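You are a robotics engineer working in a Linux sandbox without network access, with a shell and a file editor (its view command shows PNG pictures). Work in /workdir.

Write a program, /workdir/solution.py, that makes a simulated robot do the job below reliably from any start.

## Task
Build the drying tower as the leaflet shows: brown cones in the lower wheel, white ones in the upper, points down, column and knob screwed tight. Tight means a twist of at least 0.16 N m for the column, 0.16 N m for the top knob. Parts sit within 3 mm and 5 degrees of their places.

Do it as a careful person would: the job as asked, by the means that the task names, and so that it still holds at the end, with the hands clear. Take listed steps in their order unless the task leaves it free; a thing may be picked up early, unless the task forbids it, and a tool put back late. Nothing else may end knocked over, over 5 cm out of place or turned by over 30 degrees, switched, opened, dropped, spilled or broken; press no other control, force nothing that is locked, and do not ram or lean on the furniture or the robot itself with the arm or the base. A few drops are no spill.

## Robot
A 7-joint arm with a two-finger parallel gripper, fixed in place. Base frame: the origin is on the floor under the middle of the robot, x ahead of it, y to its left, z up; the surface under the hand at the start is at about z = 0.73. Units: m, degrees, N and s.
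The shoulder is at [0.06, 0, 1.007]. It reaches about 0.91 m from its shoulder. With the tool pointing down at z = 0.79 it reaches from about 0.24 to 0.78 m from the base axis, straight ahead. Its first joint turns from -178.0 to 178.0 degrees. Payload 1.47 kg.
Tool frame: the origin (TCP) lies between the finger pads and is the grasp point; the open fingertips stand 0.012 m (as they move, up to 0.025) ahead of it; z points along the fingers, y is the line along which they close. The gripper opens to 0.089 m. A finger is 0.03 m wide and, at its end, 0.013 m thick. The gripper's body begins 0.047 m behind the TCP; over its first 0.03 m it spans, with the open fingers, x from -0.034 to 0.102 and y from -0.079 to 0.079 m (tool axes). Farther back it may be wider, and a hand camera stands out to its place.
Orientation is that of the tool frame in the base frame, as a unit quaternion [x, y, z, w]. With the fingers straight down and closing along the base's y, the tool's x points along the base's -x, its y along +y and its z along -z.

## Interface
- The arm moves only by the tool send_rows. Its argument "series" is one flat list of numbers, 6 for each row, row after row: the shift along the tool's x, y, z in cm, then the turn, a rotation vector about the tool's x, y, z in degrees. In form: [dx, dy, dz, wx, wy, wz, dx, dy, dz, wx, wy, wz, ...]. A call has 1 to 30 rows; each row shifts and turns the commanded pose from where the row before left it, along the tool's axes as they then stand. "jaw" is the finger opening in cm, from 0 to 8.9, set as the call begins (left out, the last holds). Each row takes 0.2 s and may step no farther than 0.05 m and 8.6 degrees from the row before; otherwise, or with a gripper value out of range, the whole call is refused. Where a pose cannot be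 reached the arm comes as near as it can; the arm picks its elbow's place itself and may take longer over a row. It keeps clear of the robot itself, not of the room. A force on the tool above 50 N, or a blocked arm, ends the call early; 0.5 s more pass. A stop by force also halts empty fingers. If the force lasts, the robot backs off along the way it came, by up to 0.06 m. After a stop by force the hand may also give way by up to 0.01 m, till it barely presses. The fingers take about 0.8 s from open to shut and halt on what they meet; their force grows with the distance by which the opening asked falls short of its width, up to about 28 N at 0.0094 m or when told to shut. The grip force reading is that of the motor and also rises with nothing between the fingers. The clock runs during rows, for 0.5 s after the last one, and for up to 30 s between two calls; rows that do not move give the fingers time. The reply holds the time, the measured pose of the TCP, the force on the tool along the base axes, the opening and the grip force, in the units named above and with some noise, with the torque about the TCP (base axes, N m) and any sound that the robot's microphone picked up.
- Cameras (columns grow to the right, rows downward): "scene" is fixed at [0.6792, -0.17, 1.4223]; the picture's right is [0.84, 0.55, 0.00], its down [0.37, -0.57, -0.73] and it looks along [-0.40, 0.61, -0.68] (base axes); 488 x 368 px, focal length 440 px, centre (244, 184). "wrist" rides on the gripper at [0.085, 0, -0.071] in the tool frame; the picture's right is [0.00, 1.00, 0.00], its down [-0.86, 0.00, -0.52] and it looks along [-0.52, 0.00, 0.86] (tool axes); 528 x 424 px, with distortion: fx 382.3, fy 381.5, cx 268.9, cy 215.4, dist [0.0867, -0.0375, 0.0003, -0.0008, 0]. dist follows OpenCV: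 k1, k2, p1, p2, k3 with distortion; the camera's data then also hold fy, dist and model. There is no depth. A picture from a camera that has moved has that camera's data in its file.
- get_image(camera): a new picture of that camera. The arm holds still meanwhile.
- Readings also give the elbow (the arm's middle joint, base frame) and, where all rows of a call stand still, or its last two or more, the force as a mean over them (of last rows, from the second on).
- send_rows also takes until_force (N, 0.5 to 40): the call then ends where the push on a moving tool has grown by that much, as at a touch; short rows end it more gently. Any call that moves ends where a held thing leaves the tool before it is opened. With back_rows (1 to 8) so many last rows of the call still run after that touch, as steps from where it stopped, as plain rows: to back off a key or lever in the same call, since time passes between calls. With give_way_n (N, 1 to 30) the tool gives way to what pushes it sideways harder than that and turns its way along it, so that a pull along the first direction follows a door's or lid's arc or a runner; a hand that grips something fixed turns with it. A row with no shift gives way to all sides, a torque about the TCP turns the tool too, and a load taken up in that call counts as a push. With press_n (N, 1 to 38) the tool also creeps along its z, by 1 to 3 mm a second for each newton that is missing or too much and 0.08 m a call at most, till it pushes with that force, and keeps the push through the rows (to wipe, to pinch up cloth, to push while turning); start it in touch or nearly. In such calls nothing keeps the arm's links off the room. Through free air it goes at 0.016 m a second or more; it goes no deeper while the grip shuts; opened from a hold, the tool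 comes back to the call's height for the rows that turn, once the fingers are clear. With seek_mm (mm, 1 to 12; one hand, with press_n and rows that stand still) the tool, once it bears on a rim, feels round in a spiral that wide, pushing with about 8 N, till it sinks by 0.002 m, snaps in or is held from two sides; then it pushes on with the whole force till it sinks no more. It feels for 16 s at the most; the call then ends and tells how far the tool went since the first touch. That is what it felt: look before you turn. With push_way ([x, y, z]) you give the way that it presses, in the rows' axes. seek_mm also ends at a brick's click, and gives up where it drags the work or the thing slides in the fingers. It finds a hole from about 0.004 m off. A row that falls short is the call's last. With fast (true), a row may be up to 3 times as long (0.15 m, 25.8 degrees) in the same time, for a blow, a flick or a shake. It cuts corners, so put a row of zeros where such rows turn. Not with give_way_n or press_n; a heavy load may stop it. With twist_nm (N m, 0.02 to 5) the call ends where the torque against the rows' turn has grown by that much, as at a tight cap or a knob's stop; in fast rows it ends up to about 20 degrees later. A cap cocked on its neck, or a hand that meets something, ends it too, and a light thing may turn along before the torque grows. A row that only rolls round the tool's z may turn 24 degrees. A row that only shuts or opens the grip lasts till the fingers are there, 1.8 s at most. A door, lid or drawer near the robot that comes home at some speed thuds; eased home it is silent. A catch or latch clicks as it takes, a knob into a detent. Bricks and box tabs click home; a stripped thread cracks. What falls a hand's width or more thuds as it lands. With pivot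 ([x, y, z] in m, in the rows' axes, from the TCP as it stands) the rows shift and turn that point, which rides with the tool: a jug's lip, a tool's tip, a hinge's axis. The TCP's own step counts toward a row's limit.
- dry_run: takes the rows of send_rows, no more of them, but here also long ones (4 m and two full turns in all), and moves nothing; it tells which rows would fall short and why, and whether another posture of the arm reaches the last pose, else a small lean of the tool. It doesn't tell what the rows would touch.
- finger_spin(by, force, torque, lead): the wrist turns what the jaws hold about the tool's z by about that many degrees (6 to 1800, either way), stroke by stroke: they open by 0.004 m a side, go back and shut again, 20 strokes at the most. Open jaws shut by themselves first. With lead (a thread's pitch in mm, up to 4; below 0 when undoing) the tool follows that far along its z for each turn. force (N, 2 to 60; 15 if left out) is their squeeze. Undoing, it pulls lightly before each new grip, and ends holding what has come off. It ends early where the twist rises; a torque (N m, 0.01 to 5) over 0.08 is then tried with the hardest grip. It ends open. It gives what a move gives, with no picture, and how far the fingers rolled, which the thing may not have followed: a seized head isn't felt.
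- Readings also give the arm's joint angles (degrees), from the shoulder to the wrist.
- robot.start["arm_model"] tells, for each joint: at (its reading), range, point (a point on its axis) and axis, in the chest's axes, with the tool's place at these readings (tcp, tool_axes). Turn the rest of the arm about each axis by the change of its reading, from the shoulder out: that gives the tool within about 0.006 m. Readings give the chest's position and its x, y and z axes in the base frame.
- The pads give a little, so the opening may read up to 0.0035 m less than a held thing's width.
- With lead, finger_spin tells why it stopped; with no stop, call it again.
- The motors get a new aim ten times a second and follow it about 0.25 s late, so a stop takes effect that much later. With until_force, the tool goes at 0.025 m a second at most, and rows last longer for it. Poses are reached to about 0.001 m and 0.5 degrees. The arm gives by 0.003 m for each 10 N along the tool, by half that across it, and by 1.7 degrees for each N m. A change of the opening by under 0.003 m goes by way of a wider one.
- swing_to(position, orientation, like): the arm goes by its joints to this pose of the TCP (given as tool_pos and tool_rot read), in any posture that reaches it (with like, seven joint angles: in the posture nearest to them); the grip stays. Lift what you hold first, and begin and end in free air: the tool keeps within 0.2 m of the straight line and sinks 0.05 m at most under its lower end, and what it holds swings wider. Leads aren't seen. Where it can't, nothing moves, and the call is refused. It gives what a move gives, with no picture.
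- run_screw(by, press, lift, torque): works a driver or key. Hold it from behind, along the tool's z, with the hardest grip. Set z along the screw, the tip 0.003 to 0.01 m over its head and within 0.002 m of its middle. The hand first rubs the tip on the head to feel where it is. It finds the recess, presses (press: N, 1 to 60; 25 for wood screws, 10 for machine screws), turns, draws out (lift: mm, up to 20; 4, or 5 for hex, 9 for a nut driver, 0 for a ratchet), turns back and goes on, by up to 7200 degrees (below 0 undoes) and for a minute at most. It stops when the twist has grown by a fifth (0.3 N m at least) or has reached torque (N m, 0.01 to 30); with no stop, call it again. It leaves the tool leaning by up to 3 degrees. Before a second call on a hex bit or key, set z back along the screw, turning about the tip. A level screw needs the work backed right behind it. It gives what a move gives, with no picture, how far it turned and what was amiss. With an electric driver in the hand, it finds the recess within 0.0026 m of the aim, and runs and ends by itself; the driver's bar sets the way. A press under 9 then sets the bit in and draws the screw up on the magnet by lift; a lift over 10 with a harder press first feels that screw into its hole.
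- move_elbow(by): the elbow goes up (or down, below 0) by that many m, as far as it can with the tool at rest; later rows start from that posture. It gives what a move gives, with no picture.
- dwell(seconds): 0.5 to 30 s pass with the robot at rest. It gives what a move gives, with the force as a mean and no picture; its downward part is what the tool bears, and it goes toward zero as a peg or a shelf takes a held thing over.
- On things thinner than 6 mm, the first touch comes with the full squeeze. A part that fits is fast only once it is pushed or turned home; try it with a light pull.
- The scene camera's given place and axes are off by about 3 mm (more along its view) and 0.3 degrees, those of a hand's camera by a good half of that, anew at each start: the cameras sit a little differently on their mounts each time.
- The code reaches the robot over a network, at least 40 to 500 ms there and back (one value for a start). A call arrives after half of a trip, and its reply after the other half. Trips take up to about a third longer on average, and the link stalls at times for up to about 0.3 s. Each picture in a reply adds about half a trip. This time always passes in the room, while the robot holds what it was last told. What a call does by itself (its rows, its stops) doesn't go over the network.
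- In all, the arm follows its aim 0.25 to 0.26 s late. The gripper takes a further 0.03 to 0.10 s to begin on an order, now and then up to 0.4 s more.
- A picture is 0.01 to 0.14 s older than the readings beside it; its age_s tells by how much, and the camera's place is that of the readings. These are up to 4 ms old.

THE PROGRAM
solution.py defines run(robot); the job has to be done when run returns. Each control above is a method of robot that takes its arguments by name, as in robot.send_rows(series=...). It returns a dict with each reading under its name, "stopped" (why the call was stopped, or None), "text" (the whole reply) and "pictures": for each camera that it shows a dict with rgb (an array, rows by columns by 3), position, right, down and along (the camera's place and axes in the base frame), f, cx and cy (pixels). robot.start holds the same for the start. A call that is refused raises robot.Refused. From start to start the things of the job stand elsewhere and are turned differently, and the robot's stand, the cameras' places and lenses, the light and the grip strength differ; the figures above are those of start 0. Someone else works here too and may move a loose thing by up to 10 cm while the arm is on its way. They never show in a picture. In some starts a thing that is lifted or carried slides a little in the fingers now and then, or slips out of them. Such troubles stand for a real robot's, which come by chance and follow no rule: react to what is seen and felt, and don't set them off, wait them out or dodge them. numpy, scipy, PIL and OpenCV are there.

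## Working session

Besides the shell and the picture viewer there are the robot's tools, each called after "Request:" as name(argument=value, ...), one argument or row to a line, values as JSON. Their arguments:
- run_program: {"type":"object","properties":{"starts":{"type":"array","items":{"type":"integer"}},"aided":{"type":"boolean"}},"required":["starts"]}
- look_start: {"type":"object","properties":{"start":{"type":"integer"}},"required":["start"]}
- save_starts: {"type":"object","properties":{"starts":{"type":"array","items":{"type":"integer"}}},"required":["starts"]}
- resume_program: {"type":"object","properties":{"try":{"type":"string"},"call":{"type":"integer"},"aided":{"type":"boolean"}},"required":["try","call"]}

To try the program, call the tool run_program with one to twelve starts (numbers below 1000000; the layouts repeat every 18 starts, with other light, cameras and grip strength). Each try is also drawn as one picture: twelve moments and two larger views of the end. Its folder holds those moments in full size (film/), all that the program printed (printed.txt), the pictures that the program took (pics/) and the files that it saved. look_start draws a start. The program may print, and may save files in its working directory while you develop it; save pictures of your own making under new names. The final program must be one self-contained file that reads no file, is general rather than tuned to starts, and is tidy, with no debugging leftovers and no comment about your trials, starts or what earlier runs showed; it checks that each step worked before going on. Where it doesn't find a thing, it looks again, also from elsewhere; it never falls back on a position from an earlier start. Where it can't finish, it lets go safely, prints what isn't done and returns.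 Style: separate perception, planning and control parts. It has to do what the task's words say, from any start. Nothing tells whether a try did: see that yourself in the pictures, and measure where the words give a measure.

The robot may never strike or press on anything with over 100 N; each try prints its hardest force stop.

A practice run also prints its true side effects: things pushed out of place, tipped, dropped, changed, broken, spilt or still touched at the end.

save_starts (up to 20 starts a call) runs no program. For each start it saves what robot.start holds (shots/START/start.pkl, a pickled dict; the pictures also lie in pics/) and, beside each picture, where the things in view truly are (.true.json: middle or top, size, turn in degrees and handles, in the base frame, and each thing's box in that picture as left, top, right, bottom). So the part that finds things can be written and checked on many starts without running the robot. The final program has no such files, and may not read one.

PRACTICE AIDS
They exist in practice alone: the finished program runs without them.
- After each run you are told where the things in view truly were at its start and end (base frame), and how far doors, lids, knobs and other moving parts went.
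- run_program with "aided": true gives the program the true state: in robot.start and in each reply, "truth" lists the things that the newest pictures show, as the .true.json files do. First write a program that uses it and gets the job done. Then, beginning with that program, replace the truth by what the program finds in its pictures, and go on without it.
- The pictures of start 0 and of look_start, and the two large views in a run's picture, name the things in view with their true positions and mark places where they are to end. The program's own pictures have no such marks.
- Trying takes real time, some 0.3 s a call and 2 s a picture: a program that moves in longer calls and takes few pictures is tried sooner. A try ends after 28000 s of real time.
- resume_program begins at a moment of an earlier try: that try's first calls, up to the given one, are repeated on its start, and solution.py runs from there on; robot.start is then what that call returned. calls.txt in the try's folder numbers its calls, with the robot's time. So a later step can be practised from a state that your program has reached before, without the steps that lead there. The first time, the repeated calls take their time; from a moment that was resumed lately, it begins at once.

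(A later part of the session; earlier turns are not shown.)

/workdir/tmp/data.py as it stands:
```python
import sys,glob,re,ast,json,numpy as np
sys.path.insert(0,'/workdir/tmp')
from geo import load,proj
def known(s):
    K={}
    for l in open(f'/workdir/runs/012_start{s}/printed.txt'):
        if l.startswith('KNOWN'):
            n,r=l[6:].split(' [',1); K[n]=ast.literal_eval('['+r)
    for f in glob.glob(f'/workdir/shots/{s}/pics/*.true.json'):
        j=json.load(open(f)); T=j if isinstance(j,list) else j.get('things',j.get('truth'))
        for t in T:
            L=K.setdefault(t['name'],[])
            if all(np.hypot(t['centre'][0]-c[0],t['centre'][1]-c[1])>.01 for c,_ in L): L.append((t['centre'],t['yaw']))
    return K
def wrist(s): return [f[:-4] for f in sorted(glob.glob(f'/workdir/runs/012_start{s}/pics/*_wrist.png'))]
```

```bash
cd /workdir; cat src/p1_kit.py src/p2_see.py
```

```text
"""Builds the cone drying tower.

The file has five parts: the shapes of the kit and the hand, perception (pictures to poses),
planning (poses to grasps and ways), control (the robot's calls) and the job itself.
Lengths are in metres, angles in degrees, poses in the robot's base frame.
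"""
import collections
import contextlib
import functools
import itertools
from dataclasses import dataclass, field, replace

import cv2
import numpy as np
from scipy.ndimage import gaussian_filter, maximum_filter
from scipy.optimize import least_squares
from scipy.spatial.transform import Rotation

# ======================================================================================
# Shapes of the kit and of the hand
# ======================================================================================

TABLE = 0.73
UP = np.array([0.0, 0.0, 1.0])
SHOULDER = np.array([0.06, 0.0])


def unit(vector):
    return vector / np.maximum(np.linalg.norm(vector, axis=-1, keepdims=True), 1e-12)


def heading(angle):
    """The level unit vector at this angle from the base's x."""
    return np.array([np.cos(np.radians(angle)), np.sin(np.radians(angle)), 0.0])


def bearing(vector):
    return float(np.degrees(np.arctan2(vector[1], vector[0])))


def azimuth(point):
    return bearing(point[:2] - SHOULDER)


def reach_of(point):
    return level_distance(point, SHOULDER)


def wrap(angle, period=360.0):
    return (angle + period / 2) % period - period / 2


def about_z(angle):
    return Rotation.from_euler("z", angle, degrees=True)


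def at_height(point, z):
    return np.array([point[0], point[1], z])


def level_distance(a, b):
    return float(np.hypot(a[0] - b[0], a[1] - b[1]))


def circle(radius, height, count):
    angles = np.linspace(0, 2 * np.pi, count, endpoint=False)
    return np.c_[radius * np.cos(angles), radius * np.sin(angles), np.full(count, height)]


@dataclass(frozen=True)
class Pose:
    position: np.ndarray
    rotation: Rotation = field(default_factory=Rotation.identity)

    def __mul__(self, other):
        return Pose(self.apply(other.position), self.rotation * other.rotation)

    def apply(self, points):
        return self.rotation.apply(points) + self.position

    def inverse(self):
        back = self.rotation.inv()
        return Pose(-back.apply(self.position), back)

    def shifted(self, offset):
        return Pose(self.position + offset, self.rotation)

    @property
    def axis(self):
        return self.rotation.apply(UP)

    @property
    def yaw(self):
        return bearing(self.rotation.apply([1.0, 0.0, 0.0]))

    @property
    def lean(self):
        return float(np.degrees(np.arccos(np.clip(self.axis[2], -1, 1))))


class Turned:
    """A turned part: (height, radius) pairs from its underside up, the rims of its holes, a bore right through."""

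    def __init__(self, name, profile, rims=(), bore=0.0):
        self.name, self.bore = name, bore
        self.profile = np.array(profile)
        self.rims = [(0.0, 0.0, h, r) for h, r in profile] + list(rims)
        self.height, self.radius = self.profile.max(axis=0)
        corners = np.vstack([self.profile, [self.height, 0.0]])
        rings = np.vstack([np.linspace(a, b, int(np.linalg.norm(b - a) / 0.007) + 2)
                           for a, b in zip(corners, corners[1:])])
        self.skin = np.vstack([circle(r, h, max(int(r * 900), 6)) for h, r in rings])

    def distance(self, points):
        """Distance of points in the part's frame from its surface, below zero inside."""
        h, r = points[..., 2], np.hypot(points[..., 0], points[..., 1])
        nearest = np.full(h.shape, np.inf)
        for (h0, r0), (h1, r1) in zip(self.profile, self.profile[1:]):
            if h1 > h0:
                sideways = r - np.interp(h, [h0, h1], [r0, r1])
                nearest = np.minimum(nearest, box_distance([sideways, np.maximum(h0 - h, h - h1)]))
        return np.maximum(nearest, self.bore - r) if self.bore else nearest

    def edges(self, eye):
        """Points and tangents of the rims and of the flanks' outlines as seen from the eye."""
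        points, tangents = [], []
        for x, y, h, r in self.rims:
            count = int(np.clip(r * 2500, 24, 90))
            points.append(circle(r, h, count) + [x, y, 0.0])
            tangents.append(np.cross(UP, circle(1.0, 0.0, count)))
        for (h0, r0), (h1, r1) in zip(self.profile, self.profile[1:]):
            if h1 - h0 < 0.008:
                continue
            slope = (r1 - r0) / (h1 - h0)
            cosine = (r0 + slope * (eye[2] - h0)) / max(np.hypot(eye[0], eye[1]), 1e-6)
            if abs(cosine) >= 1:
                continue
            h = np.arange(h0 + 0.002, h1 - 0.001, 0.002)
            for side in (-1, 1):
                out = heading(bearing(eye) + side * np.degrees(np.arccos(cosine)))
                points.append(np.outer(r0 + slope * (h - h0), out) + np.outer(h, UP))
                tangents.append(np.tile(UP + slope * out, (len(h), 1)))
        return np.vstack(points), np.vstack(tangents)


class Slab:
    """A box that stands on its underside."""

    def __init__(self, name, length, width, height):
        self.name = name
        self.half = np.array([length, width, height]) / 2
        self.height, self.radius = height, float(np.hypot(length, width)) / 2
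        grid = np.array(list(itertools.product(*(np.linspace(-half, half, int(half / 0.003)) for half in self.half))))
        self.skin = grid[np.isclose(np.abs(grid), self.half).any(axis=1)] + height / 2 * UP

    def distance(self, points):
        excess = np.abs(points - self.half[2] * UP) - self.half
        return box_distance([excess[..., 0], excess[..., 1], excess[..., 2]])

    def edges(self, eye):
        corners = np.array([(-1, -1, 2), (1, -1, 2), (1, 1, 2), (-1, 1, 2)]) * self.half
        points, tangents = [], []
        for a, b in zip(corners, np.roll(corners, -1, axis=0)):
            for drop in (0.0, self.height):
                points.append(np.linspace(a, b, 26)[1:-1] - drop * UP)
                tangents.append(np.tile(unit(b - a), (24, 1)))
        return np.vstack(points), np.vstack(tangents)


def box_distance(excess):
    """Signed distance from a box, given by how far a point lies beyond it along each axis."""
    excess = np.array(excess)
    return np.sqrt((np.maximum(excess, 0) ** 2).sum(axis=0)) + np.minimum(excess.max(axis=0), 0)


@dataclass(eq=False)
class Body:
    shape: object
    pose: Pose

    @property
    def position(self):
        return self.pose.position

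    def point(self, height):
        return self.pose.apply(height * UP)

    @property
    def middle(self):
        return self.point(self.shape.height / 2)

    @staticmethod
    def along(shape, middle, axis):
        """The body that has its middle at this place and its axis this way."""
        lean = np.degrees(np.arccos(np.clip(axis[2], -1, 1)))
        turn = Rotation.from_euler("ZY", [bearing(axis), lean], degrees=True)
        return Body(shape, Pose(middle - shape.height / 2 * axis, turn))

    def flipped(self):
        return Body.along(self.shape, self.middle, -self.pose.axis)

    def spun(self, angle):
        return Body(self.shape, self.pose * Pose(np.zeros(3), about_z(angle)))

    def distance(self, points):
        local = (points - self.position) @ self.pose.rotation.as_matrix()
        return self.shape.distance(local)


class Group:
    """The shape of several bodies that move as one, in the frame of the first."""

    def __init__(self, bodies):
        self.members = [Body(body.shape, bodies[0].pose.inverse() * body.pose) for body in bodies]
        self.name, self.radius = bodies[0].shape.name, bodies[0].shape.radius
        self.height = max(member.point(member.shape.height)[2] for member in self.members)

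    def distance(self, points):
        return np.min([member.distance(points) for member in self.members], axis=0)

    def edges(self, eye):
        found = [(member.pose, *member.shape.edges(member.pose.inverse().apply(eye))) for member in self.members]
        return (np.vstack([pose.apply(points) for pose, points, _ in found]),
                np.vstack([pose.rotation.apply(tangents) for pose, _, tangents in found]))


HOLE_CIRCLE, HOLE_STEP, DISC = 0.046, 72.0, 0.024
WHEEL_HOLES = [HOLE_CIRCLE * heading(k * HOLE_STEP) + DISC * UP for k in range(5)]
FOOT = Turned("foot", [(0, .07), (.01, .07), (.01, .016), (.02, .016), (.02, .005), (.059, .005),
                       (.059, .004), (.0705, .004)])
WHEEL = Turned("wheel", [(0, .06), (DISC, .06), (DISC, .016), (.04, .016)],
               [(0, 0, .04, .0054)] + [(*hole, .006) for hole in WHEEL_HOLES], bore=.0054)
COLUMN = Turned("column", [(0, .013), (.02, .013), (.02, .012), (.0625, .012), (.0625, .005),
                           (.1015, .005), (.1015, .004), (.1125, .004)])
KNOB = Turned("knob", [(0, .0108), (.005, .0108), (.005, .0146), (.0177, .0146), (.0222, .0127)], [(0, 0, 0, .004)])
BROWN = Turned("brown cone", [(0, .003), (.084, .006)])
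WHITE = Turned("white cone", [(0, .003), (.084, .006)])
CONES = (BROWN, WHITE)
BLOCK = Slab("carrying block", 0.198, 0.098, 0.03)
BLOCK_SLOTS = [np.array([0.038 * i, side * 0.0225, 0.008]) for side in (-1, 1) for i in range(-2, 3)]


@dataclass(frozen=True)
class Step:
    """A part as the leaflet mounts it, with its final height over the table.

    It meets its stud or hole by `entry` above that height, and slides down to `rest` above it or lower.
    """

    shape: Turned
    height: float
    entry: float
    rest: float = 0.006
    torque: float = 0.0


STEPS = [Step(WHEEL, 0.020, 0.0505),
         Step(COLUMN, 0.060, 0.0105, rest=0.0055, torque=0.28),
         *[Step(BROWN, 0.023, 0.021)] * 5,
         Step(WHEEL, 0.122, 0.0505),
         Step(KNOB, 0.162, 0.0105, rest=0.008, torque=0.23),
         *[Step(WHITE, 0.125, 0.021)] * 5]
WHEEL_STEPS = [number for number, step in enumerate(STEPS) if step.shape is WHEEL]


@dataclass(frozen=True)
class Tower:
    """The tower so far: where it stands, the hole that each mounted part took, how its wheels are turned."""

    position: np.ndarray
    holes: tuple = ()
    yaws: tuple = (0.0, 0.0)

    @property
    def done(self):
        return len(self.holes)

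    @property
    def level(self):
        """Which wheel is the uppermost so far."""
        return int(self.done > WHEEL_STEPS[1])

    def bodies(self):
        return [Body(FOOT, Pose(self.position)),
                *(Body(STEPS[number].shape, self.place(number, hole)) for number, hole in enumerate(self.holes))]

    @property
    def disc(self):
        """The uppermost wheel, or the foot while there is none."""
        return [body for body in self.bodies if body.shape in (FOOT, WHEEL)][-1]

    @property
    def top(self):
        """That disc and all that was mounted after it."""
        return self.bodies[self.bodies.index(self.disc):]

    @property
    def cones(self):
        """The cones in the uppermost wheel."""
        return [body for body in self.top if body.shape in CONES]

    def place(self, number, hole=None):
        turn = about_z(self.yaws[number >= WHEEL_STEPS[1]])
        aside = 0.0 if hole is None else turn.apply(at_height(WHEEL_HOLES[hole], 0.0))
        return Pose(self.position + STEPS[number].height * UP + aside, turn)

    def open_holes(self):
        """The holes that the next part may take; None stands for the tower's axis."""
        if STEPS[self.done].shape not in CONES:
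            return [None]
        return [hole for hole in range(5) if hole not in self.holes[WHEEL_STEPS[self.level]:]]

    def without(self, cone):
        """The tower after a cone has left its uppermost wheel."""
        number = self.bodies.index(cone) - 1
        return replace(self, holes=self.holes[:number] + self.holes[number + 1:])

    def turned(self, level, yaw):
        return replace(self, yaws=(*self.yaws[:level], yaw, *self.yaws[level + 1:]))


def fingertip(opening):
    """How far the fingertips stand ahead of the TCP."""
    return -0.030 + float(np.sqrt(0.055 ** 2 - (opening / 2 - 0.009) ** 2))


def finger_boxes(opening):
    """The fingers as boxes in the tool frame, each as its ranges in x, y and z."""
    tip, inner = fingertip(opening), opening / 2
    steps = [(0.015, 0.008, 0.0, 0.02), (0.015, 0.013, 0.018, 0.05), (0.017, 0.024, 0.04, 0.075)]
    return [((-half, half), (side * inner, side * (inner + thick)), (tip - far, tip - near))
            for side in (-1, 1) for half, thick, near, far in steps]


def hand_boxes(opening):
    """The fingers, their links, the gripper's body, the box on its back, the camera and the wrist."""
    links = opening / 2 + 0.035
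    return finger_boxes(opening) + [((-0.018, 0.018), (-links, -opening / 2), (-0.047, -0.03)),
                                    ((-0.018, 0.018), (opening / 2, links), (-0.047, -0.03)),
                                    ((-0.012, 0.012), (-0.082, 0.082), (-0.1, -0.045)),
                                    ((-0.034, 0.034), (-0.053, 0.053), (-0.1, -0.047)),
                                    ((-0.059, -0.03), (-0.018, 0.018), (-0.125, -0.078)),
                                    ((0.068, 0.107), (-0.016, 0.016), (-0.105, -0.062)),
                                    ((0.03, 0.085), (-0.008, 0.008), (-0.135, -0.085)),
                                    ((-0.042, 0.042), (-0.056, 0.056), (-0.3, -0.1))]


# ======================================================================================
# Perception
# ======================================================================================

class View:
    """One picture with its camera. The mount is the camera's offset from its given pose."""

    def __init__(self, picture, mount=np.zeros(6), tool=None, opening=None):
        self.image = cv2.GaussianBlur(np.asarray(picture["rgb"], np.float32), (0, 0), 0.7)
        self.focal = np.array([picture["f"], picture.get("fy", picture["f"])])
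        self.centre = np.array([picture["cx"], picture["cy"]])
        self.distortion = picture.get("dist", [0.0] * 5)
        axes = np.column_stack([picture["right"], picture["down"], picture["along"]])
        self.given = Pose(np.array(picture["position"], float), Rotation.from_matrix(axes))
        self.tool = tool
        self.remount(mount)
        self.clear = np.zeros(self.image.shape[:2], np.float32)
        self.clear[3:-3, 3:-3] = 1
        if tool is not None:
            for box in finger_boxes(opening):
                corners = self.project(tool.apply(list(itertools.product(*box))))
                hull = cv2.convexHull(np.round(corners).astype(np.int32))
                cv2.fillConvexPoly(self.clear, hull, 0)
                cv2.polylines(self.clear, [hull], True, 0, 7 if mount.any() else 25)

    def remount(self, mount):
        pose = self.given * Pose(mount[:3], Rotation.from_rotvec(mount[3:]))
        self.eye, self.axes = pose.position, pose.rotation.as_matrix()

    def project(self, points):
        local = (points - self.eye) @ self.axes
        depth = np.maximum(local[..., 2], 1e-3)
        x, y = local[..., 0] / depth, local[..., 1] / depth
        k1, k2, p1, p2, k3 = self.distortion
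        r2 = np.minimum(x * x + y * y, 1.5)
        gain = 1 + r2 * (k1 + r2 * (k2 + r2 * k3))
        bent = np.stack([x * gain + 2 * p1 * x * y + p2 * (r2 + 2 * x * x),
                         y * gain + 2 * p2 * x * y + p1 * (r2 + 2 * y * y)], axis=-1)
        return bent * self.focal + self.centre


def sample(image, pixels):
    """Values of an image at pixel positions (any shape, ending in 2); zero outside it."""
    pixels = np.clip(pixels, -1e4, 1e4).astype(np.float32)
    grid = pixels.reshape(len(pixels), -1, 2)
    return cv2.remap(image, grid, None, cv2.INTER_LINEAR).reshape(pixels.shape[:-1] + image.shape[2:])


def in_sight(view, points, bodies):
    """Which points neither the fingers nor any of the bodies hide."""
    free = sample(view.clear, view.project(points)) > 0.99
    rays = unit(view.eye - points)
    along = points[:, None] + rays[:, None] * np.arange(0.002, 0.2, 0.003)[:, None]
    for body in bodies:
        middle = body.point(body.shape.height / 2) - points
        near = np.linalg.norm(np.cross(middle, rays), axis=1) < np.hypot(body.shape.radius, body.shape.height / 2)
        near &= free
        if near.any():
            free[near] = body.distance(along[near]).min(axis=1) > -0.0002
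    return free


class Outline:
    """The visible edges of a body in one view, with the picture's contrast across each."""

    STEP = 0.5

    def __init__(self, view, body, others, reach):
        self.view = view
        local, tangents = body.shape.edges(body.pose.inverse().apply(view.eye))
        points = body.pose.apply(local)
        keep = in_sight(view, points, [body, *others])
        self.local, points = local[keep], points[keep]
        self.pixels = view.project(points)
        self.offsets = np.arange(-reach - 1, reach + 1.01, self.STEP)
        if not keep.any():
            self.normals, self.contrast = self.pixels, np.zeros((0, len(self.offsets)))
            return
        along = unit(view.project(points + 1e-4 * body.pose.rotation.apply(tangents[keep])) - self.pixels)
        self.normals = along[:, ::-1] * [1, -1]
        line = self.pixels[:, None] + self.normals[:, None] * self.offsets[:, None]
        colours = sum(sample(view.image, line + k * along[:, None]) for k in (-1, 0, 1)) / 3
        slope = np.linalg.norm(np.gradient(colours, self.STEP, axis=1), axis=2)
        self.contrast = slope / (colours.mean(axis=(1, 2))[:, None] + 30) * (sample(view.clear, line) > 0.99)

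    def moved(self, pose):
        """How far each edge point moves across its edge, in pixels, if the body has this pose."""
        return ((self.view.project(pose.apply(self.local)) - self.pixels) * self.normals).sum(axis=1)

    def agreement(self, moves):
        """Summed contrast for each column of edge movements."""
        scaled = self.contrast / (self.contrast.max(axis=1, keepdims=True) + 0.04)
        index = np.round((moves - self.offsets[0]) / self.STEP).astype(int)
        return np.take_along_axis(scaled, np.clip(index, 0, len(self.offsets) - 1), axis=1).sum(axis=0)

    def peaks(self):
        """Offset of the likeliest edge from each point, and how much that edge counts."""
        left, middle, right = self.contrast[:, :-2], self.contrast[:, 1:-1], self.contrast[:, 2:]
        nearness = np.exp(-(self.offsets[1:-1] / self.offsets[-1]) ** 2)
        merit = middle * nearness * (middle > left) * (middle >= right) * (left > 0) * (right > 0)
        rows, best = np.arange(len(merit)), merit.argmax(axis=1)
        a, b, c = left[rows, best], middle[rows, best], right[rows, best]
        offset = self.offsets[1:-1][best] + self.STEP * np.clip((c - a) / (4 * b - 2 * a - 2 * c + 1e-9), -1, 1)
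        return offset, (merit[rows, best] > 0) * b ** 2 / (b ** 2 + 0.04 ** 2)


def nudged(pose, change, pivot):
    """The pose shifted by change[:3] and turned by the rotation vector change[3:] about the pivot."""
    turn = Rotation.from_rotvec(change[3:])
    return Pose(pivot + turn.apply(pose.position - pivot) + change[:3], turn * pose.rotation)


SLIDE = np.diag([0.01, 0.01, 0, 0, 0, 0])[:2]
SLIDE_AND_SPIN = np.diag([0.01, 0.01, 0, 0, 0, 0.3])[[0, 1, 5]]
ANY_WAY = np.diag([0.01, 0.01, 0.01, 0.2, 0.2, 0.2])


def search(views, body, ways, extent, others=(), pivot=None, reach=24):
    """The best match of the body's edges on a grid of changes: each way, times -extent to extent."""
    pivot = body.position if pivot is None else pivot
    grid = np.array(list(itertools.product(np.linspace(-extent, extent, 41), repeat=len(ways))))
    total = np.zeros(len(grid))
    for view in views:
        outline = Outline(view, body, others, reach)
        if len(outline.local):
            rates = np.column_stack([outline.moved(nudged(body.pose, 0.01 * way, pivot)) / 0.01 for way in ways])
            total += outline.agreement(rates @ grid.T)
    best = grid[np.argmax(total - 1e-3 * np.abs(grid).sum(axis=1))]
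    return replace(body, pose=nudged(body.pose, best @ ways, pivot))


def fit(views, body, ways, others=(), pivot=None, reaches=(4, 3, 2, 2)):
    """Fits the body to the edges near its outline. Each way is a change of pose of likely size.

    Returns the fitted body and the share of its visible edges that the pictures confirm.
    """
    pivot = body.position if pivot is None else pivot
    start, amounts, share = body.pose, np.zeros(len(ways)), 0.0
    for reach in reaches:
        outlines = [o for o in (Outline(v, body, others, reach) for v in views) if len(o.local)]
        if sum(len(o.local) for o in outlines) < 12:
            return body, 0.0
        offsets, weights = map(np.concatenate, zip(*(o.peaks() for o in outlines)))
        trials = [nudged(start, (amounts + 0.01 * e) @ ways, pivot) for e in np.eye(len(ways))]
        rates = np.column_stack([np.concatenate([o.moved(p) for o in outlines]) / 0.01 for p in trials])
        step = np.zeros(len(ways))
        for _ in range(6):
            trust = weights / (1 + ((rates @ step - offsets) / (0.35 * reach)) ** 2) ** 2
            step = np.linalg.solve(rates.T @ (trust[:, None] * rates) + np.eye(len(ways)),
                                   rates.T @ (trust * offsets) - amounts)
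        amounts += step
        body = replace(body, pose=nudged(start, amounts @ ways, pivot))
        share = float(np.mean(weights * (np.abs(rates @ step - offsets) < 1.0)))
    return body, share


def calibrate(sightings):
    """The hand camera's offset from its given pose, from views of upright bodies on the table.

    Each sighting is a body and the views that show it. The offset is zero if too few edges were found.
    """
    marks = []
    for number, (body, views) in enumerate(sightings):
        for view in views:
            single = search([view], body, SLIDE, 1.2, reach=32)
            single, share = fit([view], single, ANY_WAY[[0, 1, 2, 5]])
            outline = Outline(view, single, (), 2)
            if share > 0.35 and len(outline.local) > 60:
                offsets, weights = outline.peaks()
                marks.append((number, view, single.pose.rotation.apply(outline.local), outline.normals,
                              outline.pixels + outline.normals * offsets[:, None], np.sqrt(weights)))
    if len(marks) < 4:
        return np.zeros(6)
    scale = np.array([0.003] * 3 + [0.004] * 3)

    def misfit(values):
        errors = [values[:6]]
        for number, view, points, normals, pixels, weights in marks:
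            view.remount(values[:6] * scale)
            place = sightings[number][0].position + 0.003 * np.append(values[6 + 2 * number:][:2], 0)
            errors.append(((view.project(points + place) - pixels) * normals).sum(axis=1) * weights)
        return np.concatenate(errors)

    return least_squares(misfit, np.zeros(6 + 2 * len(sightings)), loss="soft_l1", f_scale=0.5).x[:6] * scale
```

```bash
cd /workdir; cat src/p3_map.py | head -420
```

```text
def tints(view):
    """Redness, blueness and lightness of each pixel, as logarithms."""
    red, green, blue = np.moveaxis(np.log(view.image + 4), 2, 0)
    return red - green, blue - green, (red + green + blue) / 3


def table_tint(views):
    """Redness and blueness of the bare table: the commonest warm tint in the pictures."""
    red, blue, light = np.concatenate([np.reshape(tints(v), (3, -1))[:, ::7] for v in views], axis=1)
    warm = (red - blue > 0.15) & (light > np.median(light) - 0.2)
    tint = np.median(red[warm]), np.median(blue[warm])
    for _ in range(3):
        near = warm & (np.hypot(red - tint[0], blue - tint[1]) < 0.1)
        tint = np.median(red[near]), np.median(blue[near])
    return tint


def above(value, limit, softness):
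    return np.clip(0.5 + (value - limit) / (2 * softness), 0, 1)


def disc_kernel(radius):
    return cv2.getStructuringElement(cv2.MORPH_ELLIPSE, (2 * int(np.clip(radius, 1, 80)) + 1,) * 2)


def broad(mask, radius, rim):
    """The parts of a mask that can hold a disc of this radius, with a rim around them; in pixels."""
    core = cv2.distanceTransform(mask.astype(np.uint8), cv2.DIST_L2, 5) > radius
    return cv2.distanceTransform((~core).astype(np.uint8), cv2.DIST_L2, 5) < radius + rim


def local_mean(value, weight, default, size=91):
    """The weighted mean around each pixel; it tends to the default where there is little weight."""
    return (cv2.blur(value * weight, (size, size)) + 0.05 * default) / (cv2.blur(weight, (size, size)) + 0.05)


@functools.lru_cache(maxsize=20)
def materials(view, tint):
    """How much each pixel looks like each material, judged against the table around it."""
    red, blue, light = tints(view)
    glare = (view.image[..., 0] > 248) & (view.image[..., 2] < view.image[..., 1] - 12)
    glare &= broad(glare, 7, 10)
    warmth = red - tint[0] - blue + tint[1]
    red, blue = (red - tint[0]) * ~glare, (blue - tint[1]) * ~glare
    wooden = above(-np.hypot(red / 0.08, blue / 0.1), -1.2, 0.3) * view.clear
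    light = light - np.average(light, weights=wooden + 1e-3)
    for size in (301, 151, 91):
        light = light - local_mean(light, wooden, 0.0, size)
        wooden *= above(light, -0.25, 0.1)
    wooden *= ~glare
    red, blue = (value - np.clip(local_mean(value, wooden, 0.0), -0.05, 0.05) * ~glare for value in (red, blue))
    wooden = above(-np.hypot(red / 0.08, blue / 0.1), -1, 0.3)
    colourless = above(red, -0.27, 0.04) * above(-blue, -0.48, 0.05)
    neutral = above(blue - red, 0.17, 0.07) * colourless
    found = {
        "table": wooden * above(light, -0.75, 0.15),
        "blue": above(blue, 0.5, 0.06),
        "green": above(-red, 0.25, 0.04) * above(-blue, -0.3, 0.06),
        "black": neutral * above(-light, 0.62, 0.15),
        "pale": neutral * above(light, -0.62, 0.15),
        "white": above(blue - red, 0.1, 0.06) * colourless,
        "dark wood": above(red, 0.02, 0.03) * above(-light, 0.4, 0.1),
        "brown": above(np.where(glare, warmth, red - blue) + 0.25 * np.clip(light, -0.8, 0), 0.19, 0.05),
    }
    return {name: (value * view.clear).astype(np.float32) for name, value in found.items()}


def table_reaches(views, angle):
    """Whether the views show bare table in this direction from the robot."""
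    points = at_height(SHOULDER, TABLE) + np.outer(np.arange(0.4, 0.9, 0.01), heading(angle))
    tint = table_tint(views)
    return np.max([sample(materials(view, tint)["table"], view.project(points)) for view in views], axis=0).sum() > 5


class TableMap:
    """Several views of the table, merged on a level grid around the robot."""

    CELL, SPAN, VIEW_SPAN = 0.003, 0.95, 0.45

    def __init__(self, views, tint):
        self.views = views
        self.materials = [materials(view, tint) for view in views]
        eyes = np.array([view.eye[:2] for view in views])
        low = np.maximum(eyes.min(axis=0) - self.VIEW_SPAN, SHOULDER - self.SPAN)
        high = np.minimum(eyes.max(axis=0) + self.VIEW_SPAN, SHOULDER + self.SPAN)
        self.cells = np.stack(np.meshgrid(*(np.arange(a, b, self.CELL) for a, b in zip(low, high))), axis=-1)
        self.pixels = {}

    def index(self, points):
        """Row and column of the cells under these points."""
        cell = np.round((points[..., :2] - self.cells[0, 0]) / self.CELL).astype(int)
        cell = np.clip(cell, 0, np.array(self.cells.shape[1::-1]) - 1)
        return cell[..., 1], cell[..., 0]

    def layers(self, material, height):
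        """For each view: the material and the visibility on a plane this high over the table."""
        if height not in self.pixels:
            plane = np.dstack([self.cells, np.full(self.cells.shape[:2], TABLE + height)])
            self.pixels[height] = [view.project(plane).astype(np.float32) for view in self.views]
        return [(sample(found[material], pixels), sample(view.clear, pixels))
                for view, found, pixels in zip(self.views, self.materials, self.pixels[height])]

    def share(self, material, height, kernel):
        """The material's share under the kernel at each cell; it fades where little was seen."""
        amount, seen = np.sum(self.layers(material, height), axis=0)
        kernel = kernel.astype(np.float32) / kernel.sum()
        return cv2.filter2D(amount, -1, kernel) / np.maximum(cv2.filter2D(seen, -1, kernel), 0.7)

    def stencil(self, radius):
        ticks = np.arange(-int(radius / self.CELL), int(radius / self.CELL) + 1) * self.CELL
        return np.meshgrid(ticks, ticks)

    def ring(self, material, height, inner, outer):
        distance = np.hypot(*self.stencil(outer))
        return self.share(material, height, (distance >= inner) & (distance <= outer))

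    def peaks(self, score, least, apart):
        """Places on the table where the score peaks, the best first."""
        score, places = score.copy(), []
        while score.max() > least and len(places) < 8:
            row, column = np.unravel_index(score.argmax(), score.shape)
            places.append((at_height(self.cells[row, column], TABLE), float(score.max())))
            cv2.circle(score, (int(column), int(row)), int(apart / self.CELL), 0, -1)
        return places

    def candidates(self, shape, lift=0.0):
        """Places where the colours suggest that this part stands upright, this high over the table."""
        if shape is FOOT:
            score = self.ring("green", 0.01, 0.025, 0.07) - self.ring("green", 0.01, 0.073, 0.085)
        elif shape is WHEEL:
            score = self.ring("blue", lift + DISC, 0.022, 0.06) - self.ring("blue", lift + DISC, 0.066, 0.075)
        elif shape is KNOB:
            score = self.ring("black", 0.015, 0, 0.015) * self.ring("table", 0.0, 0.027, 0.04) ** 2
        else:
            metal = self.ring("pale", lift + 0.062, 0, 0.012) + self.ring("pale", lift + 0.107, 0, 0.005)
            around = sum(self.ring(material, lift + 0.062, 0.022, 0.04) for material in ("table", "blue", "green"))
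            score = metal / 2 * np.minimum(around, 1) ** 2
        return self.peaks(score, 0.2, max(shape.radius, 0.02))

    def block(self):
        """The pose in which the carrying block best covers the dark wood, and how well."""
        wood, seen = np.sum(self.layers("dark wood", BLOCK.height), axis=0)
        rough = self.ring("dark wood", BLOCK.height, 0, 0.07) * self.ring("table", 0.0, 0.11, 0.14)
        best = (None, 0.0)
        x, y = self.stencil(BLOCK.radius + 0.02)
        for place, _ in self.peaks(rough, 0.1, 0.12):
            row, column = self.index(place)
            size = len(x) // 2 + 25
            window = np.s_[max(row - size, 0):row + size, max(column - size, 0):column + size]
            for yaw in range(0, 180, 3):
                along, across = (np.abs(x * h[0] + y * h[1]) for h in (heading(yaw), heading(yaw + 90)))
                beyond = np.maximum(along - BLOCK.half[0], across - BLOCK.half[1])
                kernel = (beyond < 0) * 1.0 - ((beyond > 0.003) & (beyond < 0.02))
                score = cv2.filter2D((wood / np.maximum(seen, 1))[window], -1, kernel / (beyond < 0).sum())
                if score.max() > best[1]:
                    cell = self.cells[window][np.unravel_index(score.argmax(), score.shape)]
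                    best = (Pose(at_height(cell, TABLE), about_z(yaw)), float(score.max()))
        return best

    def bare(self):
        """The cells where some view shows the table, and the cells that any view shows."""
        table, seen = np.max(self.layers("table", 0.0), axis=0)
        return cv2.medianBlur((table > 0.5).astype(np.uint8), 5) > 0, seen > 0.5


def colour_share(views, tint, cone, others):
    """How much of the cone's visible flank has its colour."""
    values = []
    for view in views:
        points = cone.pose.apply(np.outer(np.linspace(0.1, 0.85, 16) * cone.shape.height, UP))
        points = points[in_sight(view, points, others)]
        if len(points):
            values += list(sample(materials(view, tint)["brown" if cone.shape is BROWN else "white"], view.project(points)))
    return float(np.mean(values)) if len(values) >= 4 else 0.0


def spin_to_holes(views, wheel, others=()):
    """The wheel turned so that its holes, open or filled, match the spots of other colour in the pictures."""
    trials = [wheel.spun(angle) for angle in range(0, int(HOLE_STEP), 3)]
    middles = np.array([trial.pose.apply(WHEEL_HOLES) for trial in trials]).reshape(-1, 3)
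    oddness, count = np.zeros(len(trials)), np.zeros(len(trials))
    for view in views:
        seen = in_sight(view, middles, others).reshape(len(trials), -1)
        colours = np.log(sample(view.image, view.project(middles)) + 4).reshape(*seen.shape, 3)
        if seen.any():
            change = colours - np.median(colours[seen], axis=0)
            oddness += (np.minimum(np.maximum(-change.mean(axis=-1), change[..., 0] - change[..., 2]), 0.6) * seen).sum(axis=1)
            count += seen.sum(axis=1)
    return trials[int(np.argmax(oddness / (count + 1)))]


def ends_swapped(views, knob, others):
    """Whether the knob's bore, a dark spot amid one end, shows where this pose has its top."""
    darkness = []
    for height in (-0.0005, KNOB.height + 0.0005):
        points = knob.pose.apply(np.vstack([circle(0.0015, height, 6), circle(0.007, height, 6)]))
        lights = [np.log(sample(view.image, view.project(points)).sum(axis=1) + 12) for view in views
                  if in_sight(view, points, [knob, *others]).all()]
        darkness.append(np.mean([np.median(light[6:]) - light[:6].mean() for light in lights] or [0.2]))
    return darkness[1] > darkness[0]


def slide_along(views, body, others):
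    """The body moved along its axis to where the views confirm most of its edges."""
    trials = [Body(body.shape, body.pose.shifted(body.pose.axis * body.shape.height * share))
              for share in np.linspace(-0.4, 0.4, 23)]
    return max(trials, key=lambda trial: fit(views, trial, SLIDE * 0.05, others, reaches=(2,))[1])


def locate(views, body, others=(), extent=0.8):
    """Finds a body near its pose. Returns it and the share of its edges that were confirmed."""
    body = search(views, body, SLIDE, extent, others)
    if body.shape is WHEEL:
        body = spin_to_holes(views, fit(views, body, SLIDE, others)[0], others)
    body, share = fit(views, body, SLIDE_AND_SPIN if body.shape in (WHEEL, BLOCK) else SLIDE, others)
    upside_down = body.shape is KNOB and body.pose.lean < 4 and ends_swapped(views, body, others)
    return body, 0.0 if upside_down else share


def besides(bodies, body):
    return [other for other in bodies if other is not body]


def follow_tower(views, tower, others, extent=0.4):
    """The tower as the views show it near its last place, and the share of its top's edges confirmed."""
    others = [*others, *(body for body in tower.bodies if body not in tower.top)]
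    top = Body(Group(tower.top), tower.disc.pose)
    trials = [search(views, top, ways, size, others) for ways, size in ((SLIDE_AND_SPIN[2:], 0.6), (SLIDE, extent))]
    top, share = max((fit(views, trial, SLIDE_AND_SPIN, others) for trial in trials), key=lambda result: result[1])
    if tower.disc.shape is WHEEL:
        spun = spin_to_holes(views, top, others)
        if abs(wrap(spun.pose.yaw - top.pose.yaw, HOLE_STEP)) > 3:
            rival = max((fit(views, spun.spun(k * HOLE_STEP), SLIDE_AND_SPIN, others)
                         for k in range(5 if tower.cones else 1)), key=lambda result: result[1])
            top, share = rival if rival[1] > share + 0.02 else (top, share)
        tower = tower.turned(tower.level, top.pose.yaw)
    if level_distance(top.position, tower.position) > 0.0015:
        tower = replace(tower, position=at_height(top.position, TABLE))
    return tower, share


def held_pose(view, held, others):
    """The held body as the picture shows it in the tool frame, and the share of its edges confirmed."""
    across, closing, along = view.tool.rotation.as_matrix().T
    body, pad = Body(held.shape, view.tool * held.pose), view.tool.apply(0.017 * UP)
    still = np.zeros(3)
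    body = search([view], body, np.array([[*along * 0.008, *still]]), 1.0, others)
    ways = [[*across * 0.0001, *still], [*along * 0.003, *still], [*still, *closing * 0.003]]
    if held.pose.lean < 165:
        ways += [[*body.pose.axis * 0.002, *still], [*still, *closing * 0.03]]
    if held.shape is WHEEL:
        ways.append([*np.cross(body.pose.axis * 0.1, pad - body.position), *body.pose.axis * 0.1])
    body, share = fit([view], body, np.array(ways), others, pad)
    return Body(held.shape, view.tool.inverse() * body.pose), share


def seated_pose(views, body, others):
    """A mounted body as the views show it: it may ride high or lean. A cone's height shows too little to search for."""
    if body.shape not in CONES:
        body = search(views, body, ANY_WAY[[2]], 1.2, others)
    return fit(views, body, ANY_WAY[2:5] * 0.3, others)


def in_place(views, body, bodies):
    """Whether the views show a mounted body upright and all the way down."""
    seen, share = seated_pose(views, body, besides(bodies, body))
    return share > 0.35 and abs(seen.position[2] - body.position[2]) < 0.0035 and seen.pose.lean < 5


def find_upright(table, shape, count, others):
    """Up to so many parts of this shape that stand on the table clear of the others, surest first."""
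    found = []
    for place, colour in table.candidates(shape) if count else []:
        if all(other.distance(place + 0.002 * UP) > shape.radius - 0.008 for other in others):
            body, edges = locate(table.views, Body(shape, Pose(place)), others)
            if colour * edges > 0.2:
                found.append((colour * edges, body))
    best = []
    for _, body in sorted(found, key=lambda item: -item[0]):
        if all(level_distance(body.position, other.position) > 1.5 * shape.radius for other in best):
            best.append(body)
    return best[:count]


def find_cones(views, tint, poses, others):
    """The cones that stand in any of these poses, the surest first."""
    found = []
    for pose in poses:
        around = [*others, *(Body(WHITE, other) for other in poses if other is not pose)]
        share, shape = max(((colour_share(views, tint, Body(shape, pose), around), shape) for shape in CONES),
                           key=lambda option: option[0])
        found.append((share, Body(shape, pose)))
    return [cone for share, cone in sorted(found, key=lambda option: -option[0]) if share > 0.45]


def find_tower(table, tower):
    """The tower, at its last place or elsewhere on the table; None if it is not found."""
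    lift = tower.disc.position[2] - TABLE if tower else 0.0
    trials = [replace(tower, position=place) if tower else Tower(place)
              for place, _ in table.candidates(tower.disc.shape if tower else FOOT, lift)[:3]]
    best = (0.3, None)
    for trial in [tower] * bool(tower) + trials:
        trial, share = follow_tower(table.views, trial, [], 0.8)
        if share > best[0] + 0.1:
            best = (share, trial)
    return best[1]


MATERIALS = {WHEEL: "blue", COLUMN: "pale", KNOB: "black", BROWN: "brown", WHITE: "pale"}


def depth_map(view, bodies):
    """For each pixel, the distance to the nearest of the bodies; far where there is none."""
    depth = np.full(view.clear.shape, 9.0, np.float32)
    for body in bodies:
        points = body.pose.apply(body.shape.skin)
        points = points[sample(np.ones_like(depth), view.project(points)) > 0.99]
        if len(points):
            distances, own = np.linalg.norm(points - view.eye, axis=1), np.full_like(depth, 9.0)
            np.minimum.at(own, tuple(view.project(points).astype(int).T[::-1]), distances)
            depth = np.minimum(depth, cv2.erode(own, disc_kernel(0.005 * view.focal[0] / np.median(distances))))
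    return depth


class Cloud:
    """The evidence for a part's material in each cell of the space around a place.

    A view speaks for a cell or against it, unless a known body hides the cell
    or the material shows there anyway: on a known body, or on something too large.
    """

    HEIGHT = 0.23

    def __init__(self, views, tint, shape, bodies, place, span, cell):
        self.shape, self.cell = shape, cell
        self.corner = at_height(place - span, TABLE - cell / 2)
        ticks = [np.arange(0, size, cell) for size in (2 * span, 2 * span, self.HEIGHT)]
        self.cells = self.corner + np.stack(np.meshgrid(*ticks, indexing="ij"), axis=-1)
        flat = self.cells.reshape(len(ticks[0]), -1, 3).astype(np.float32)
        alike = [body for body in bodies if MATERIALS.get(body.shape) == MATERIALS[shape]]
        votes, voters = np.zeros((2, *flat.shape[:2]))
        for view in views:
            found, pixels, depths = materials(view, tint), view.project(flat), depth_map(view, bodies)
            size = (shape.radius + 0.005) * view.focal[0] / np.linalg.norm(view.eye - place)
            foreign = broad((cv2.blur(found["table"], (3, 3)) < 0.5) & (depths > 5), 1.2 * size, 0.5 * size)
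            telling = view.clear * (depth_map(view, alike) > 5) * ~foreign
            seen = sample(telling, pixels) * (np.linalg.norm(flat - view.eye, axis=-1) < sample(depths, pixels) + 0.006)
            votes += seen * (sample(found[MATERIALS[shape]], pixels) - 0.6) / 0.4
            voters += seen
        self.evidence = (votes / (voters + 1)).reshape(self.cells.shape[:3])
        self.gaps = self.cells[..., 2] - TABLE
        for body in bodies:
            low, high = (self.index(body.middle + k * (body.shape.radius + 0.05)) for k in (-1, 1))
            box = tuple(slice(a, b + 1) for a, b in zip(low, high))
            self.gaps[box] = np.minimum(self.gaps[box], body.distance(self.cells[box]))
        self.evidence[self.gaps < 0] = -1
        self.evidence[self.gaps > max(shape.height, 2 * shape.radius)] = -1

    def index(self, points):
        cell = np.round((points - self.corner) / self.cell).astype(int)
        return tuple(np.moveaxis(np.clip(cell, 0, np.array(self.cells.shape[:3]) - 1), -1, 0))

    def support(self, middles, axes, doubt=1.0):
        """The mean evidence inside the part, less if it hovers, for poses given by its middle and its axis.

        The doubt is the weight of the evidence against it.
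        """
        skin = self.shape.skin[::len(self.shape.skin) // 50 + 1]
        core = (skin - self.shape.height / 2 * UP) * [0.7, 0.7, 0.9]
        across = unit(np.cross(axes, [0.6, 0.8, 1e-3]))
        cells = self.index(middles[..., None, :] + core @ np.stack([across, np.cross(axes, across), axes], axis=-2))
        evidence, hovering = self.evidence[cells], np.maximum(self.gaps[cells].min(axis=-1) - 0.008, 0)
        return np.maximum(evidence, doubt * evidence).mean(axis=-1) - 20 * doubt * hovering

    def guesses(self, count):
        """Unlike poses in which the part holds the most evidence, each with that evidence; the best first."""
        dice = np.random.default_rng(0)
        smooth = gaussian_filter(np.maximum(self.evidence, 0), self.shape.radius / self.cell / 2)
        tops = smooth == maximum_filter(smooth, 3)
        middles = np.repeat(self.cells[tops][np.argsort(-smooth[tops])[:70]], 3, axis=0)
        choices = unit(dice.normal(size=(len(middles), 300, 3)))
        rows = np.arange(len(middles))
        axes = choices[rows, self.support(middles[:, None], choices, 0.0).argmax(axis=1)]
        for size, doubt in zip(np.geomspace(1.0, 0.1, 16), np.linspace(0, 1, 16) ** 2):
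            steps = dice.normal(size=(len(rows), 40, 7)) * size * (np.arange(40) > 0)[:, None]
            trial_middles = (middles[:, None] + steps[..., :1] * axes[:, None] * self.shape.height / 4
                             + 0.003 * steps[..., 1:4])
            trial_axes = unit(axes[:, None] + 0.12 * steps[..., 4:])
            values = self.support(trial_middles, trial_axes, doubt)
            middles, axes = (trials[rows, values.argmax(axis=1)] for trials in (trial_middles, trial_axes))
        found = []
        for value, middle, axis in sorted(zip(values.max(axis=1), middles, axes), key=lambda item: -item[0]):
            if all(np.linalg.norm(middle - other.middle) > 0.02 or abs(axis @ other.pose.axis) < 0.97
                   for _, other in found):
                found.append((float(value), Body.along(self.shape, middle, axis)))
        return found[:count]


def settled(body):
    """The body set straight if it nearly stands on an end, and on the table if it nearly touches it."""
    if not 4 < body.pose.lean < 176:
        turn = np.cross(body.pose.axis, np.sign(body.pose.axis[2]) * UP)
        body = Body(body.shape, nudged(body.pose, np.append(np.zeros(3), turn), body.middle))
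    gap = body.pose.apply(body.shape.skin)[:, 2].min() - TABLE
    return Body(body.shape, body.pose.shifted(-gap * UP)) if gap < 0.0035 else body


def rough_poses(views, tint, shape, bodies, place, span):
    """Rough poses of a part within this span of a place, each with its evidence.

    A wheel falls more or less flat, and a standing column mirrors the table: these are sought on the map.
    """
    found, table = [], TableMap(views, tint)
    if shape is not WHEEL:
        found = Cloud(views, tint, shape, bodies, place, span, 0.0015 + span / 110).guesses(5)
    for lift in {WHEEL: (0.0, 0.015, 0.035, 0.06, 0.09, 0.125), COLUMN: (0.0, 0.03, 0.045, 0.065)}.get(shape, ()):
        found += [(evidence, Body(shape, Pose(spot + lift * UP))) for spot, evidence in table.candidates(shape, lift)[:3]
                  if level_distance(spot, place) < 1.4 * span]
```

```bash
cd /workdir; sed -n 420,600p src/p3_map.py; cat tmp/falls.py; cat tmp/t0.py tmp/t1.py
```

```text
                  if level_distance(spot, place) < 1.4 * span]
    return [(evidence, body) for evidence, body in found if evidence > 0.11
            and all(np.linalg.norm(other.middle - body.middle) > 0.8 * shape.radius for other in bodies if other.shape is shape)]


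def variants(body):
    """The poses that are easily taken for this rough one."""
    shape, axis = body.shape, body.pose.axis
    if shape is KNOB:
        return [Body.along(shape, body.middle, way) for way in (UP, *map(heading, range(0, 180, 30)))]
    if shape is WHEEL or body.pose.lean == 0:
        return [body]
    found = [body]
    if abs(axis[2]) < 0.4 and body.middle[2] < TABLE + 0.03:
        found.append(Body.along(shape, at_height(body.middle, TABLE + 0.85 * shape.radius), heading(bearing(axis))))
    return found + [other.flipped() for other in found]


def refine(views, body, others):
    """Fits a part to the views from a rough pose. Returns it and the share of its edges confirmed."""
    shape = body.shape
    body, _ = fit(views, body, ANY_WAY * 0.5, others, body.middle, {WHEEL: (16, 12, 8, 6, 4), COLUMN: (9, 6, 4)}.get(shape, (6, 4)))
    if shape is WHEEL:
        body = spin_to_holes(views, body, others)
    elif shape is not KNOB:
        body = slide_along(views, body, others)
    elif ends_swapped(views, body, others):
        body = body.flipped()
    return fit(views, body, ANY_WAY * 0.5, others, body.middle)


def find_fallen(views, tint, shape, bodies, place, expected=None):
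    """The part near this place in any pose, from close views, and how sure that is."""
    seeds = [body for _, body in rough_poses(views, tint, shape, bodies, place, 0.11)] + ([expected] if expected else [])
    fits = [refine(views, body, bodies) for seed in seeds for body in variants(seed)]
    if not fits:
        return None, 0.0
    best = max(fits, key=lambda result: result[1])
    if shape in CONES:
        best = max(best, refine(views, best[0].flipped(), bodies), key=lambda result: result[1])
    return settled(best[0]), best[1]


def hints(views, scene, shape, centres):
    """Places around the centres where views from above suggest a missing part, the likeliest first."""
    found = []
    for centre in centres:
        nearest = sorted(views, key=lambda view: level_distance(view.eye, centre))[:5]
        found += rough_poses(nearest, scene.tint, shape, scene.bodies, at_height(centre, TABLE + 0.05), 0.28)
    places = []
    for _, body in sorted(found, key=lambda guess: -guess[0]):
        if scene.surroundings.covers(body.middle) and all(level_distance(body.middle, other) > 0.05 for other in places):
            places.append(body.middle)
    return places[:3]


class Surroundings:
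    """What the table map tells beyond the known bodies: free room, the front edge, tall things."""

    TALL, LEAN = 0.28, 0.35

    def __init__(self, table, bodies):
        self.table = table
        bare, seen = table.bare()
        floor = np.dstack([table.cells, np.full(bare.shape, TABLE + 0.008)])
        known = np.zeros_like(bare)
        for body in bodies:
            near = np.abs(table.cells - body.position[:2]).max(axis=-1) < body.shape.radius + 0.01
            known[near] |= body.distance(floor[near]) < 0.008
        self.room = cv2.distanceTransform((bare | known).astype(np.uint8), cv2.DIST_L2, 5) * table.CELL
        unknown = cv2.morphologyEx((seen & ~bare & ~known).astype(np.uint8), cv2.MORPH_OPEN, np.ones((11, 11)))
        radii = np.arange(0.15, table.SPAN, 0.01)
        rays = at_height(SHOULDER, TABLE) + circle(1.0, 0.0, 480)[:, None] * radii[:, None]
        inside = np.all((rays[..., :2] > table.cells[0, 0]) & (rays[..., :2] < table.cells[-1, -1]), axis=-1)
        past_edge = np.cumsum((bare | known)[table.index(rays)] & inside, axis=1) > 2
        tall = past_edge & inside & (unknown[table.index(rays)] > 0)
        points = []
        for height in np.arange(0.0, self.TALL, 0.02):
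            solid = (tall & np.roll(tall, int(height * self.LEAN / 0.01), axis=1)).astype(np.uint8)
            points.append(rays[solid > cv2.erode(solid, np.ones((3, 3)))] + height * UP)
        self.tall = np.vstack(points)

    def covers(self, point):
        """Whether the point lies over the table, and within the arm's reach."""
        return reach_of(point) < 0.85 and self.room_at(point + circle(0.08, 0.0, 12)).max() > 0.01

    def room_at(self, points):
        """How far the table reaches around these points, apart from the known bodies on it."""
        return self.room[self.table.index(points)]


class Scene:
    """What is known of the table: the tower, the loose parts, the block and the surroundings."""

    def __init__(self):
        self.tower, self.loose, self.tint, self.surroundings = None, [], None, None

    @property
    def bodies(self):
        return (self.tower.bodies if self.tower else []) + self.loose

    @property
    def missing(self):
        """The shapes of the parts that are neither mounted nor found, in the leaflet's order."""
        shapes = [step.shape for step in STEPS[self.tower.done if self.tower else 0:]]
        for body in self.loose:
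            if body.shape in shapes:
                shapes.remove(body.shape)
        return shapes

    @property
    def slots(self):
        return [block.pose * Pose(slot) for block in self.loose if block.shape is BLOCK for slot in BLOCK_SLOTS]

    def add(self, body):
        """Takes note of a part if one like it is missing, and tells so. A cone in a slot gets that slot's pose."""
        for slot in self.slots if body.shape in CONES and body.pose.lean < 10 else []:
            if level_distance(slot.position, body.position) < 0.005 and body.position[2] < slot.position[2] + 0.012:
                body = Body(body.shape, slot)
        new = body.shape in self.missing and all(other.distance(body.middle) > 0 for other in self.loose)
        if new:
            self.loose.append(body)
        return new

    def remove(self, body):
        """Forgets a loose part, or a cone in the uppermost wheel."""
        if body in self.loose:
            self.loose.remove(body)
        else:
            self.tower = self.tower.without(body)

    def stands_ready(self, body):
        """Whether a loose part stands as the kit has it: a cone in a slot, any other upright on the table."""
        if body.shape in CONES:
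            return any(np.allclose(slot.position, body.position, atol=0.004) for slot in self.slots) and body.pose.lean < 4
        return body.pose.lean < 4 and body.position[2] < TABLE + 0.004

    def follow_block(self, table):
        """Finds the carrying block, and moves the cones in its slots along with it. Returns block and cones."""
        pose, score = table.block()
        kept = [body for body in self.loose if body.shape is BLOCK]
        kept += [body for body in self.loose if body.shape in CONES and self.stands_ready(body)]
        if score < 0.4:
            return kept
        block, _ = locate(table.views, Body(BLOCK, pose))
        if not kept:
            self.loose.append(block)
            return [block]
        shift = block.spun(180 * (abs(wrap(block.pose.yaw - kept[0].pose.yaw)) > 90)).pose * kept[0].pose.inverse()
        for body in kept:
            body.pose = shift * body.pose
        return kept

    def survey(self, views, untouched):
        """Updates the scene from views from above, and tells whether they show the tower.

        Parts that are still where they were are kept. While the kit is untouched, all parts stand upright.
        """
        self.tint = table_tint(views)
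        table = TableMap(views, self.tint)
        tower = find_tower(table, self.tower)
        self.tower = tower or self.tower
        kept = self.follow_block(table)
        for body in [body for body in self.loose if body not in kept]:
            seen, share = locate(views, body, besides(self.bodies, body), 0.4)
            if share > 0.4:
                kept.append(seen)
        self.loose = kept
        if untouched:
            for cone in find_cones(views, self.tint, self.slots, kept[:1]):
                self.add(cone)
            for shape in (WHEEL, KNOB, COLUMN):
                for body in find_upright(table, shape, self.missing.count(shape), self.bodies):
                    self.add(body)
        self.surroundings = Surroundings(table, self.bodies)
        return bool(tower)
exec(open('/workdir/tmp/t0.py').read())
NM={'top knob':KNOB,'cone wheel':WHEEL,'column':COLUMN,'brown cone':BROWN,'white cone':WHITE}
def falls(runs):
    for r in runs:
        L=looks(r)
        for i,l in enumerate(L):
            if hasattr(l,'target'):
                j=i-4
                while L[j].tag[-1]=='survey': j-=1
                yield (r,l.n),l.target,L[i-3:i+1],L[j+1:i-3]
R19=['019_start%d'%s for s in (2,3,8,9)]
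def crop(v,c,size=70,s=1.5):
    u=np.round(v.project(np.array(c))).astype(int)-size
    M=np.float32([[s,0,-u[0]*s],[0,s,-u[1]*s]]); return cv2.warpAffine((255*(v.image/255)**.7).astype(np.uint8),M,(int(2*size*s),)*2,flags=cv2.INTER_CUBIC)
exec(open('/workdir/tmp/t1.py').read())
import pickle
SH={s.name:s for s in(FOOT,WHEEL,COLUMN,KNOB,BROWN,WHITE,BLOCK)}
def up(p): return p and Pose(np.array(p[0]),Rotation.from_quat(p[1]))
def ub(b): return b and Body(SH[b[0]],up(b[1]))
class Look:
    def __init__(s,l,f):
        s.__dict__.update(l); s.f=f; s.tool=up(l['tool']); s.held=ub(l['held']); s.loose=[ub(b) for b in l['loose']]
        s.tower=l['tower'] and Tower(np.array(l['tower'][0]),l['tower'][1],l['tower'][2])
    def view(s): return View(load(s.f[:-4]),np.array(s.mount),s.tool,s.opening)
    @property
    def bodies(s): return (s.tower.bodies if s.tower else [])+s.loose
def looks(run):
    L=pickle.load(open(f'/workdir/runs/{run}/looks.pkl','rb')); fs=sorted(glob.glob(f'/workdir/runs/{run}/pics/*_wrist.png'),key=lambda f:int(f.split('/')[-1].split('_')[0]))[1:]
    assert len(L)==len(fs),(len(L),len(fs))
    return [Look(l,f) for l,f in zip(L,fs)]
import sys,time; sys.path.insert(0,'/workdir/tmp')
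from data import *
from PIL import Image
for p in ('p1_kit','p2_see','p3_map','p4_plan'): exec(open(f'/workdir/src/{p}.py').read())
np.set_printoptions(precision=1,suppress=True,linewidth=200)
CAM=Pose(np.array([.085,0,-.071]),Rotation.from_matrix(np.column_stack([[0,1,0],[-.8566,0,-.516],[-.516,0,.8566]])))
def view(f,o):
    c=load(f); v=View(c); return View(c,tool=v.given*CAM.inverse(),opening=o)
def draw(v,bodies,others=(),size=60,s=4,centre=None):
    b=bodies[0]; u=v.project(b.point(b.shape.height/2)) if centre is None else np.array(centre); x0,y0=np.round(u).astype(int)-size
    M=np.float32([[s,0,-x0*s+(s-1)/2],[0,s,-y0*s+(s-1)/2]])
    im=cv2.warpAffine((255*(v.image/255)**.7).astype(np.uint8),M,(2*size*s,2*size*s),flags=cv2.INTER_CUBIC)
    for b in bodies:
        o=Outline(v,b,others,2)
        if len(o.local)==0: continue
        off,w=o.peaks()
        for p,d,k in zip(o.pixels,off,w):
            q=((p-[x0,y0])*s+(s-1)/2).round().astype(int); cv2.circle(im,tuple(map(int,q)),1,(0,255,0) if abs(d)<1 and k>.5 else (255,0,0),-1)
    return im
def sheet(ims,cols,out='/workdir/tmp/m.png'):
    h=max(i.shape[0] for i in ims); w=max(i.shape[1] for i in ims)
    W=np.zeros((h*((len(ims)+cols-1)//cols),w*cols,3),np.uint8)
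    for k,i in enumerate(ims): W[k//cols*h:k//cols*h+i.shape[0],k%cols*w:k%cols*w+i.shape[1]]=i
    Image.fromarray(W).save(out)
S13=[18,19,21,23,25,27,28,31,32,33,34,35]
def run13(s,mount=np.zeros(6)):
    j=json.load(open(f'/workdir/runs/013_start{s}/log.json')); fs=sorted(glob.glob(f'/workdir/runs/013_start{s}/pics/*_wrist.png'))[1:]
    V={}
    for f,l in zip(fs,j['log']): V.setdefault(l['tag'],[]).append(View(load(f[:-4]),mount,Pose(np.array(l['pos']),Rotation.from_quat(l['rot'])),l['opening']))
    return V,j['K']
def tb(t,sh,z=.73): return Body(sh,Pose(at_height(t['centre'],z),about_z(t['yaw'])))
```

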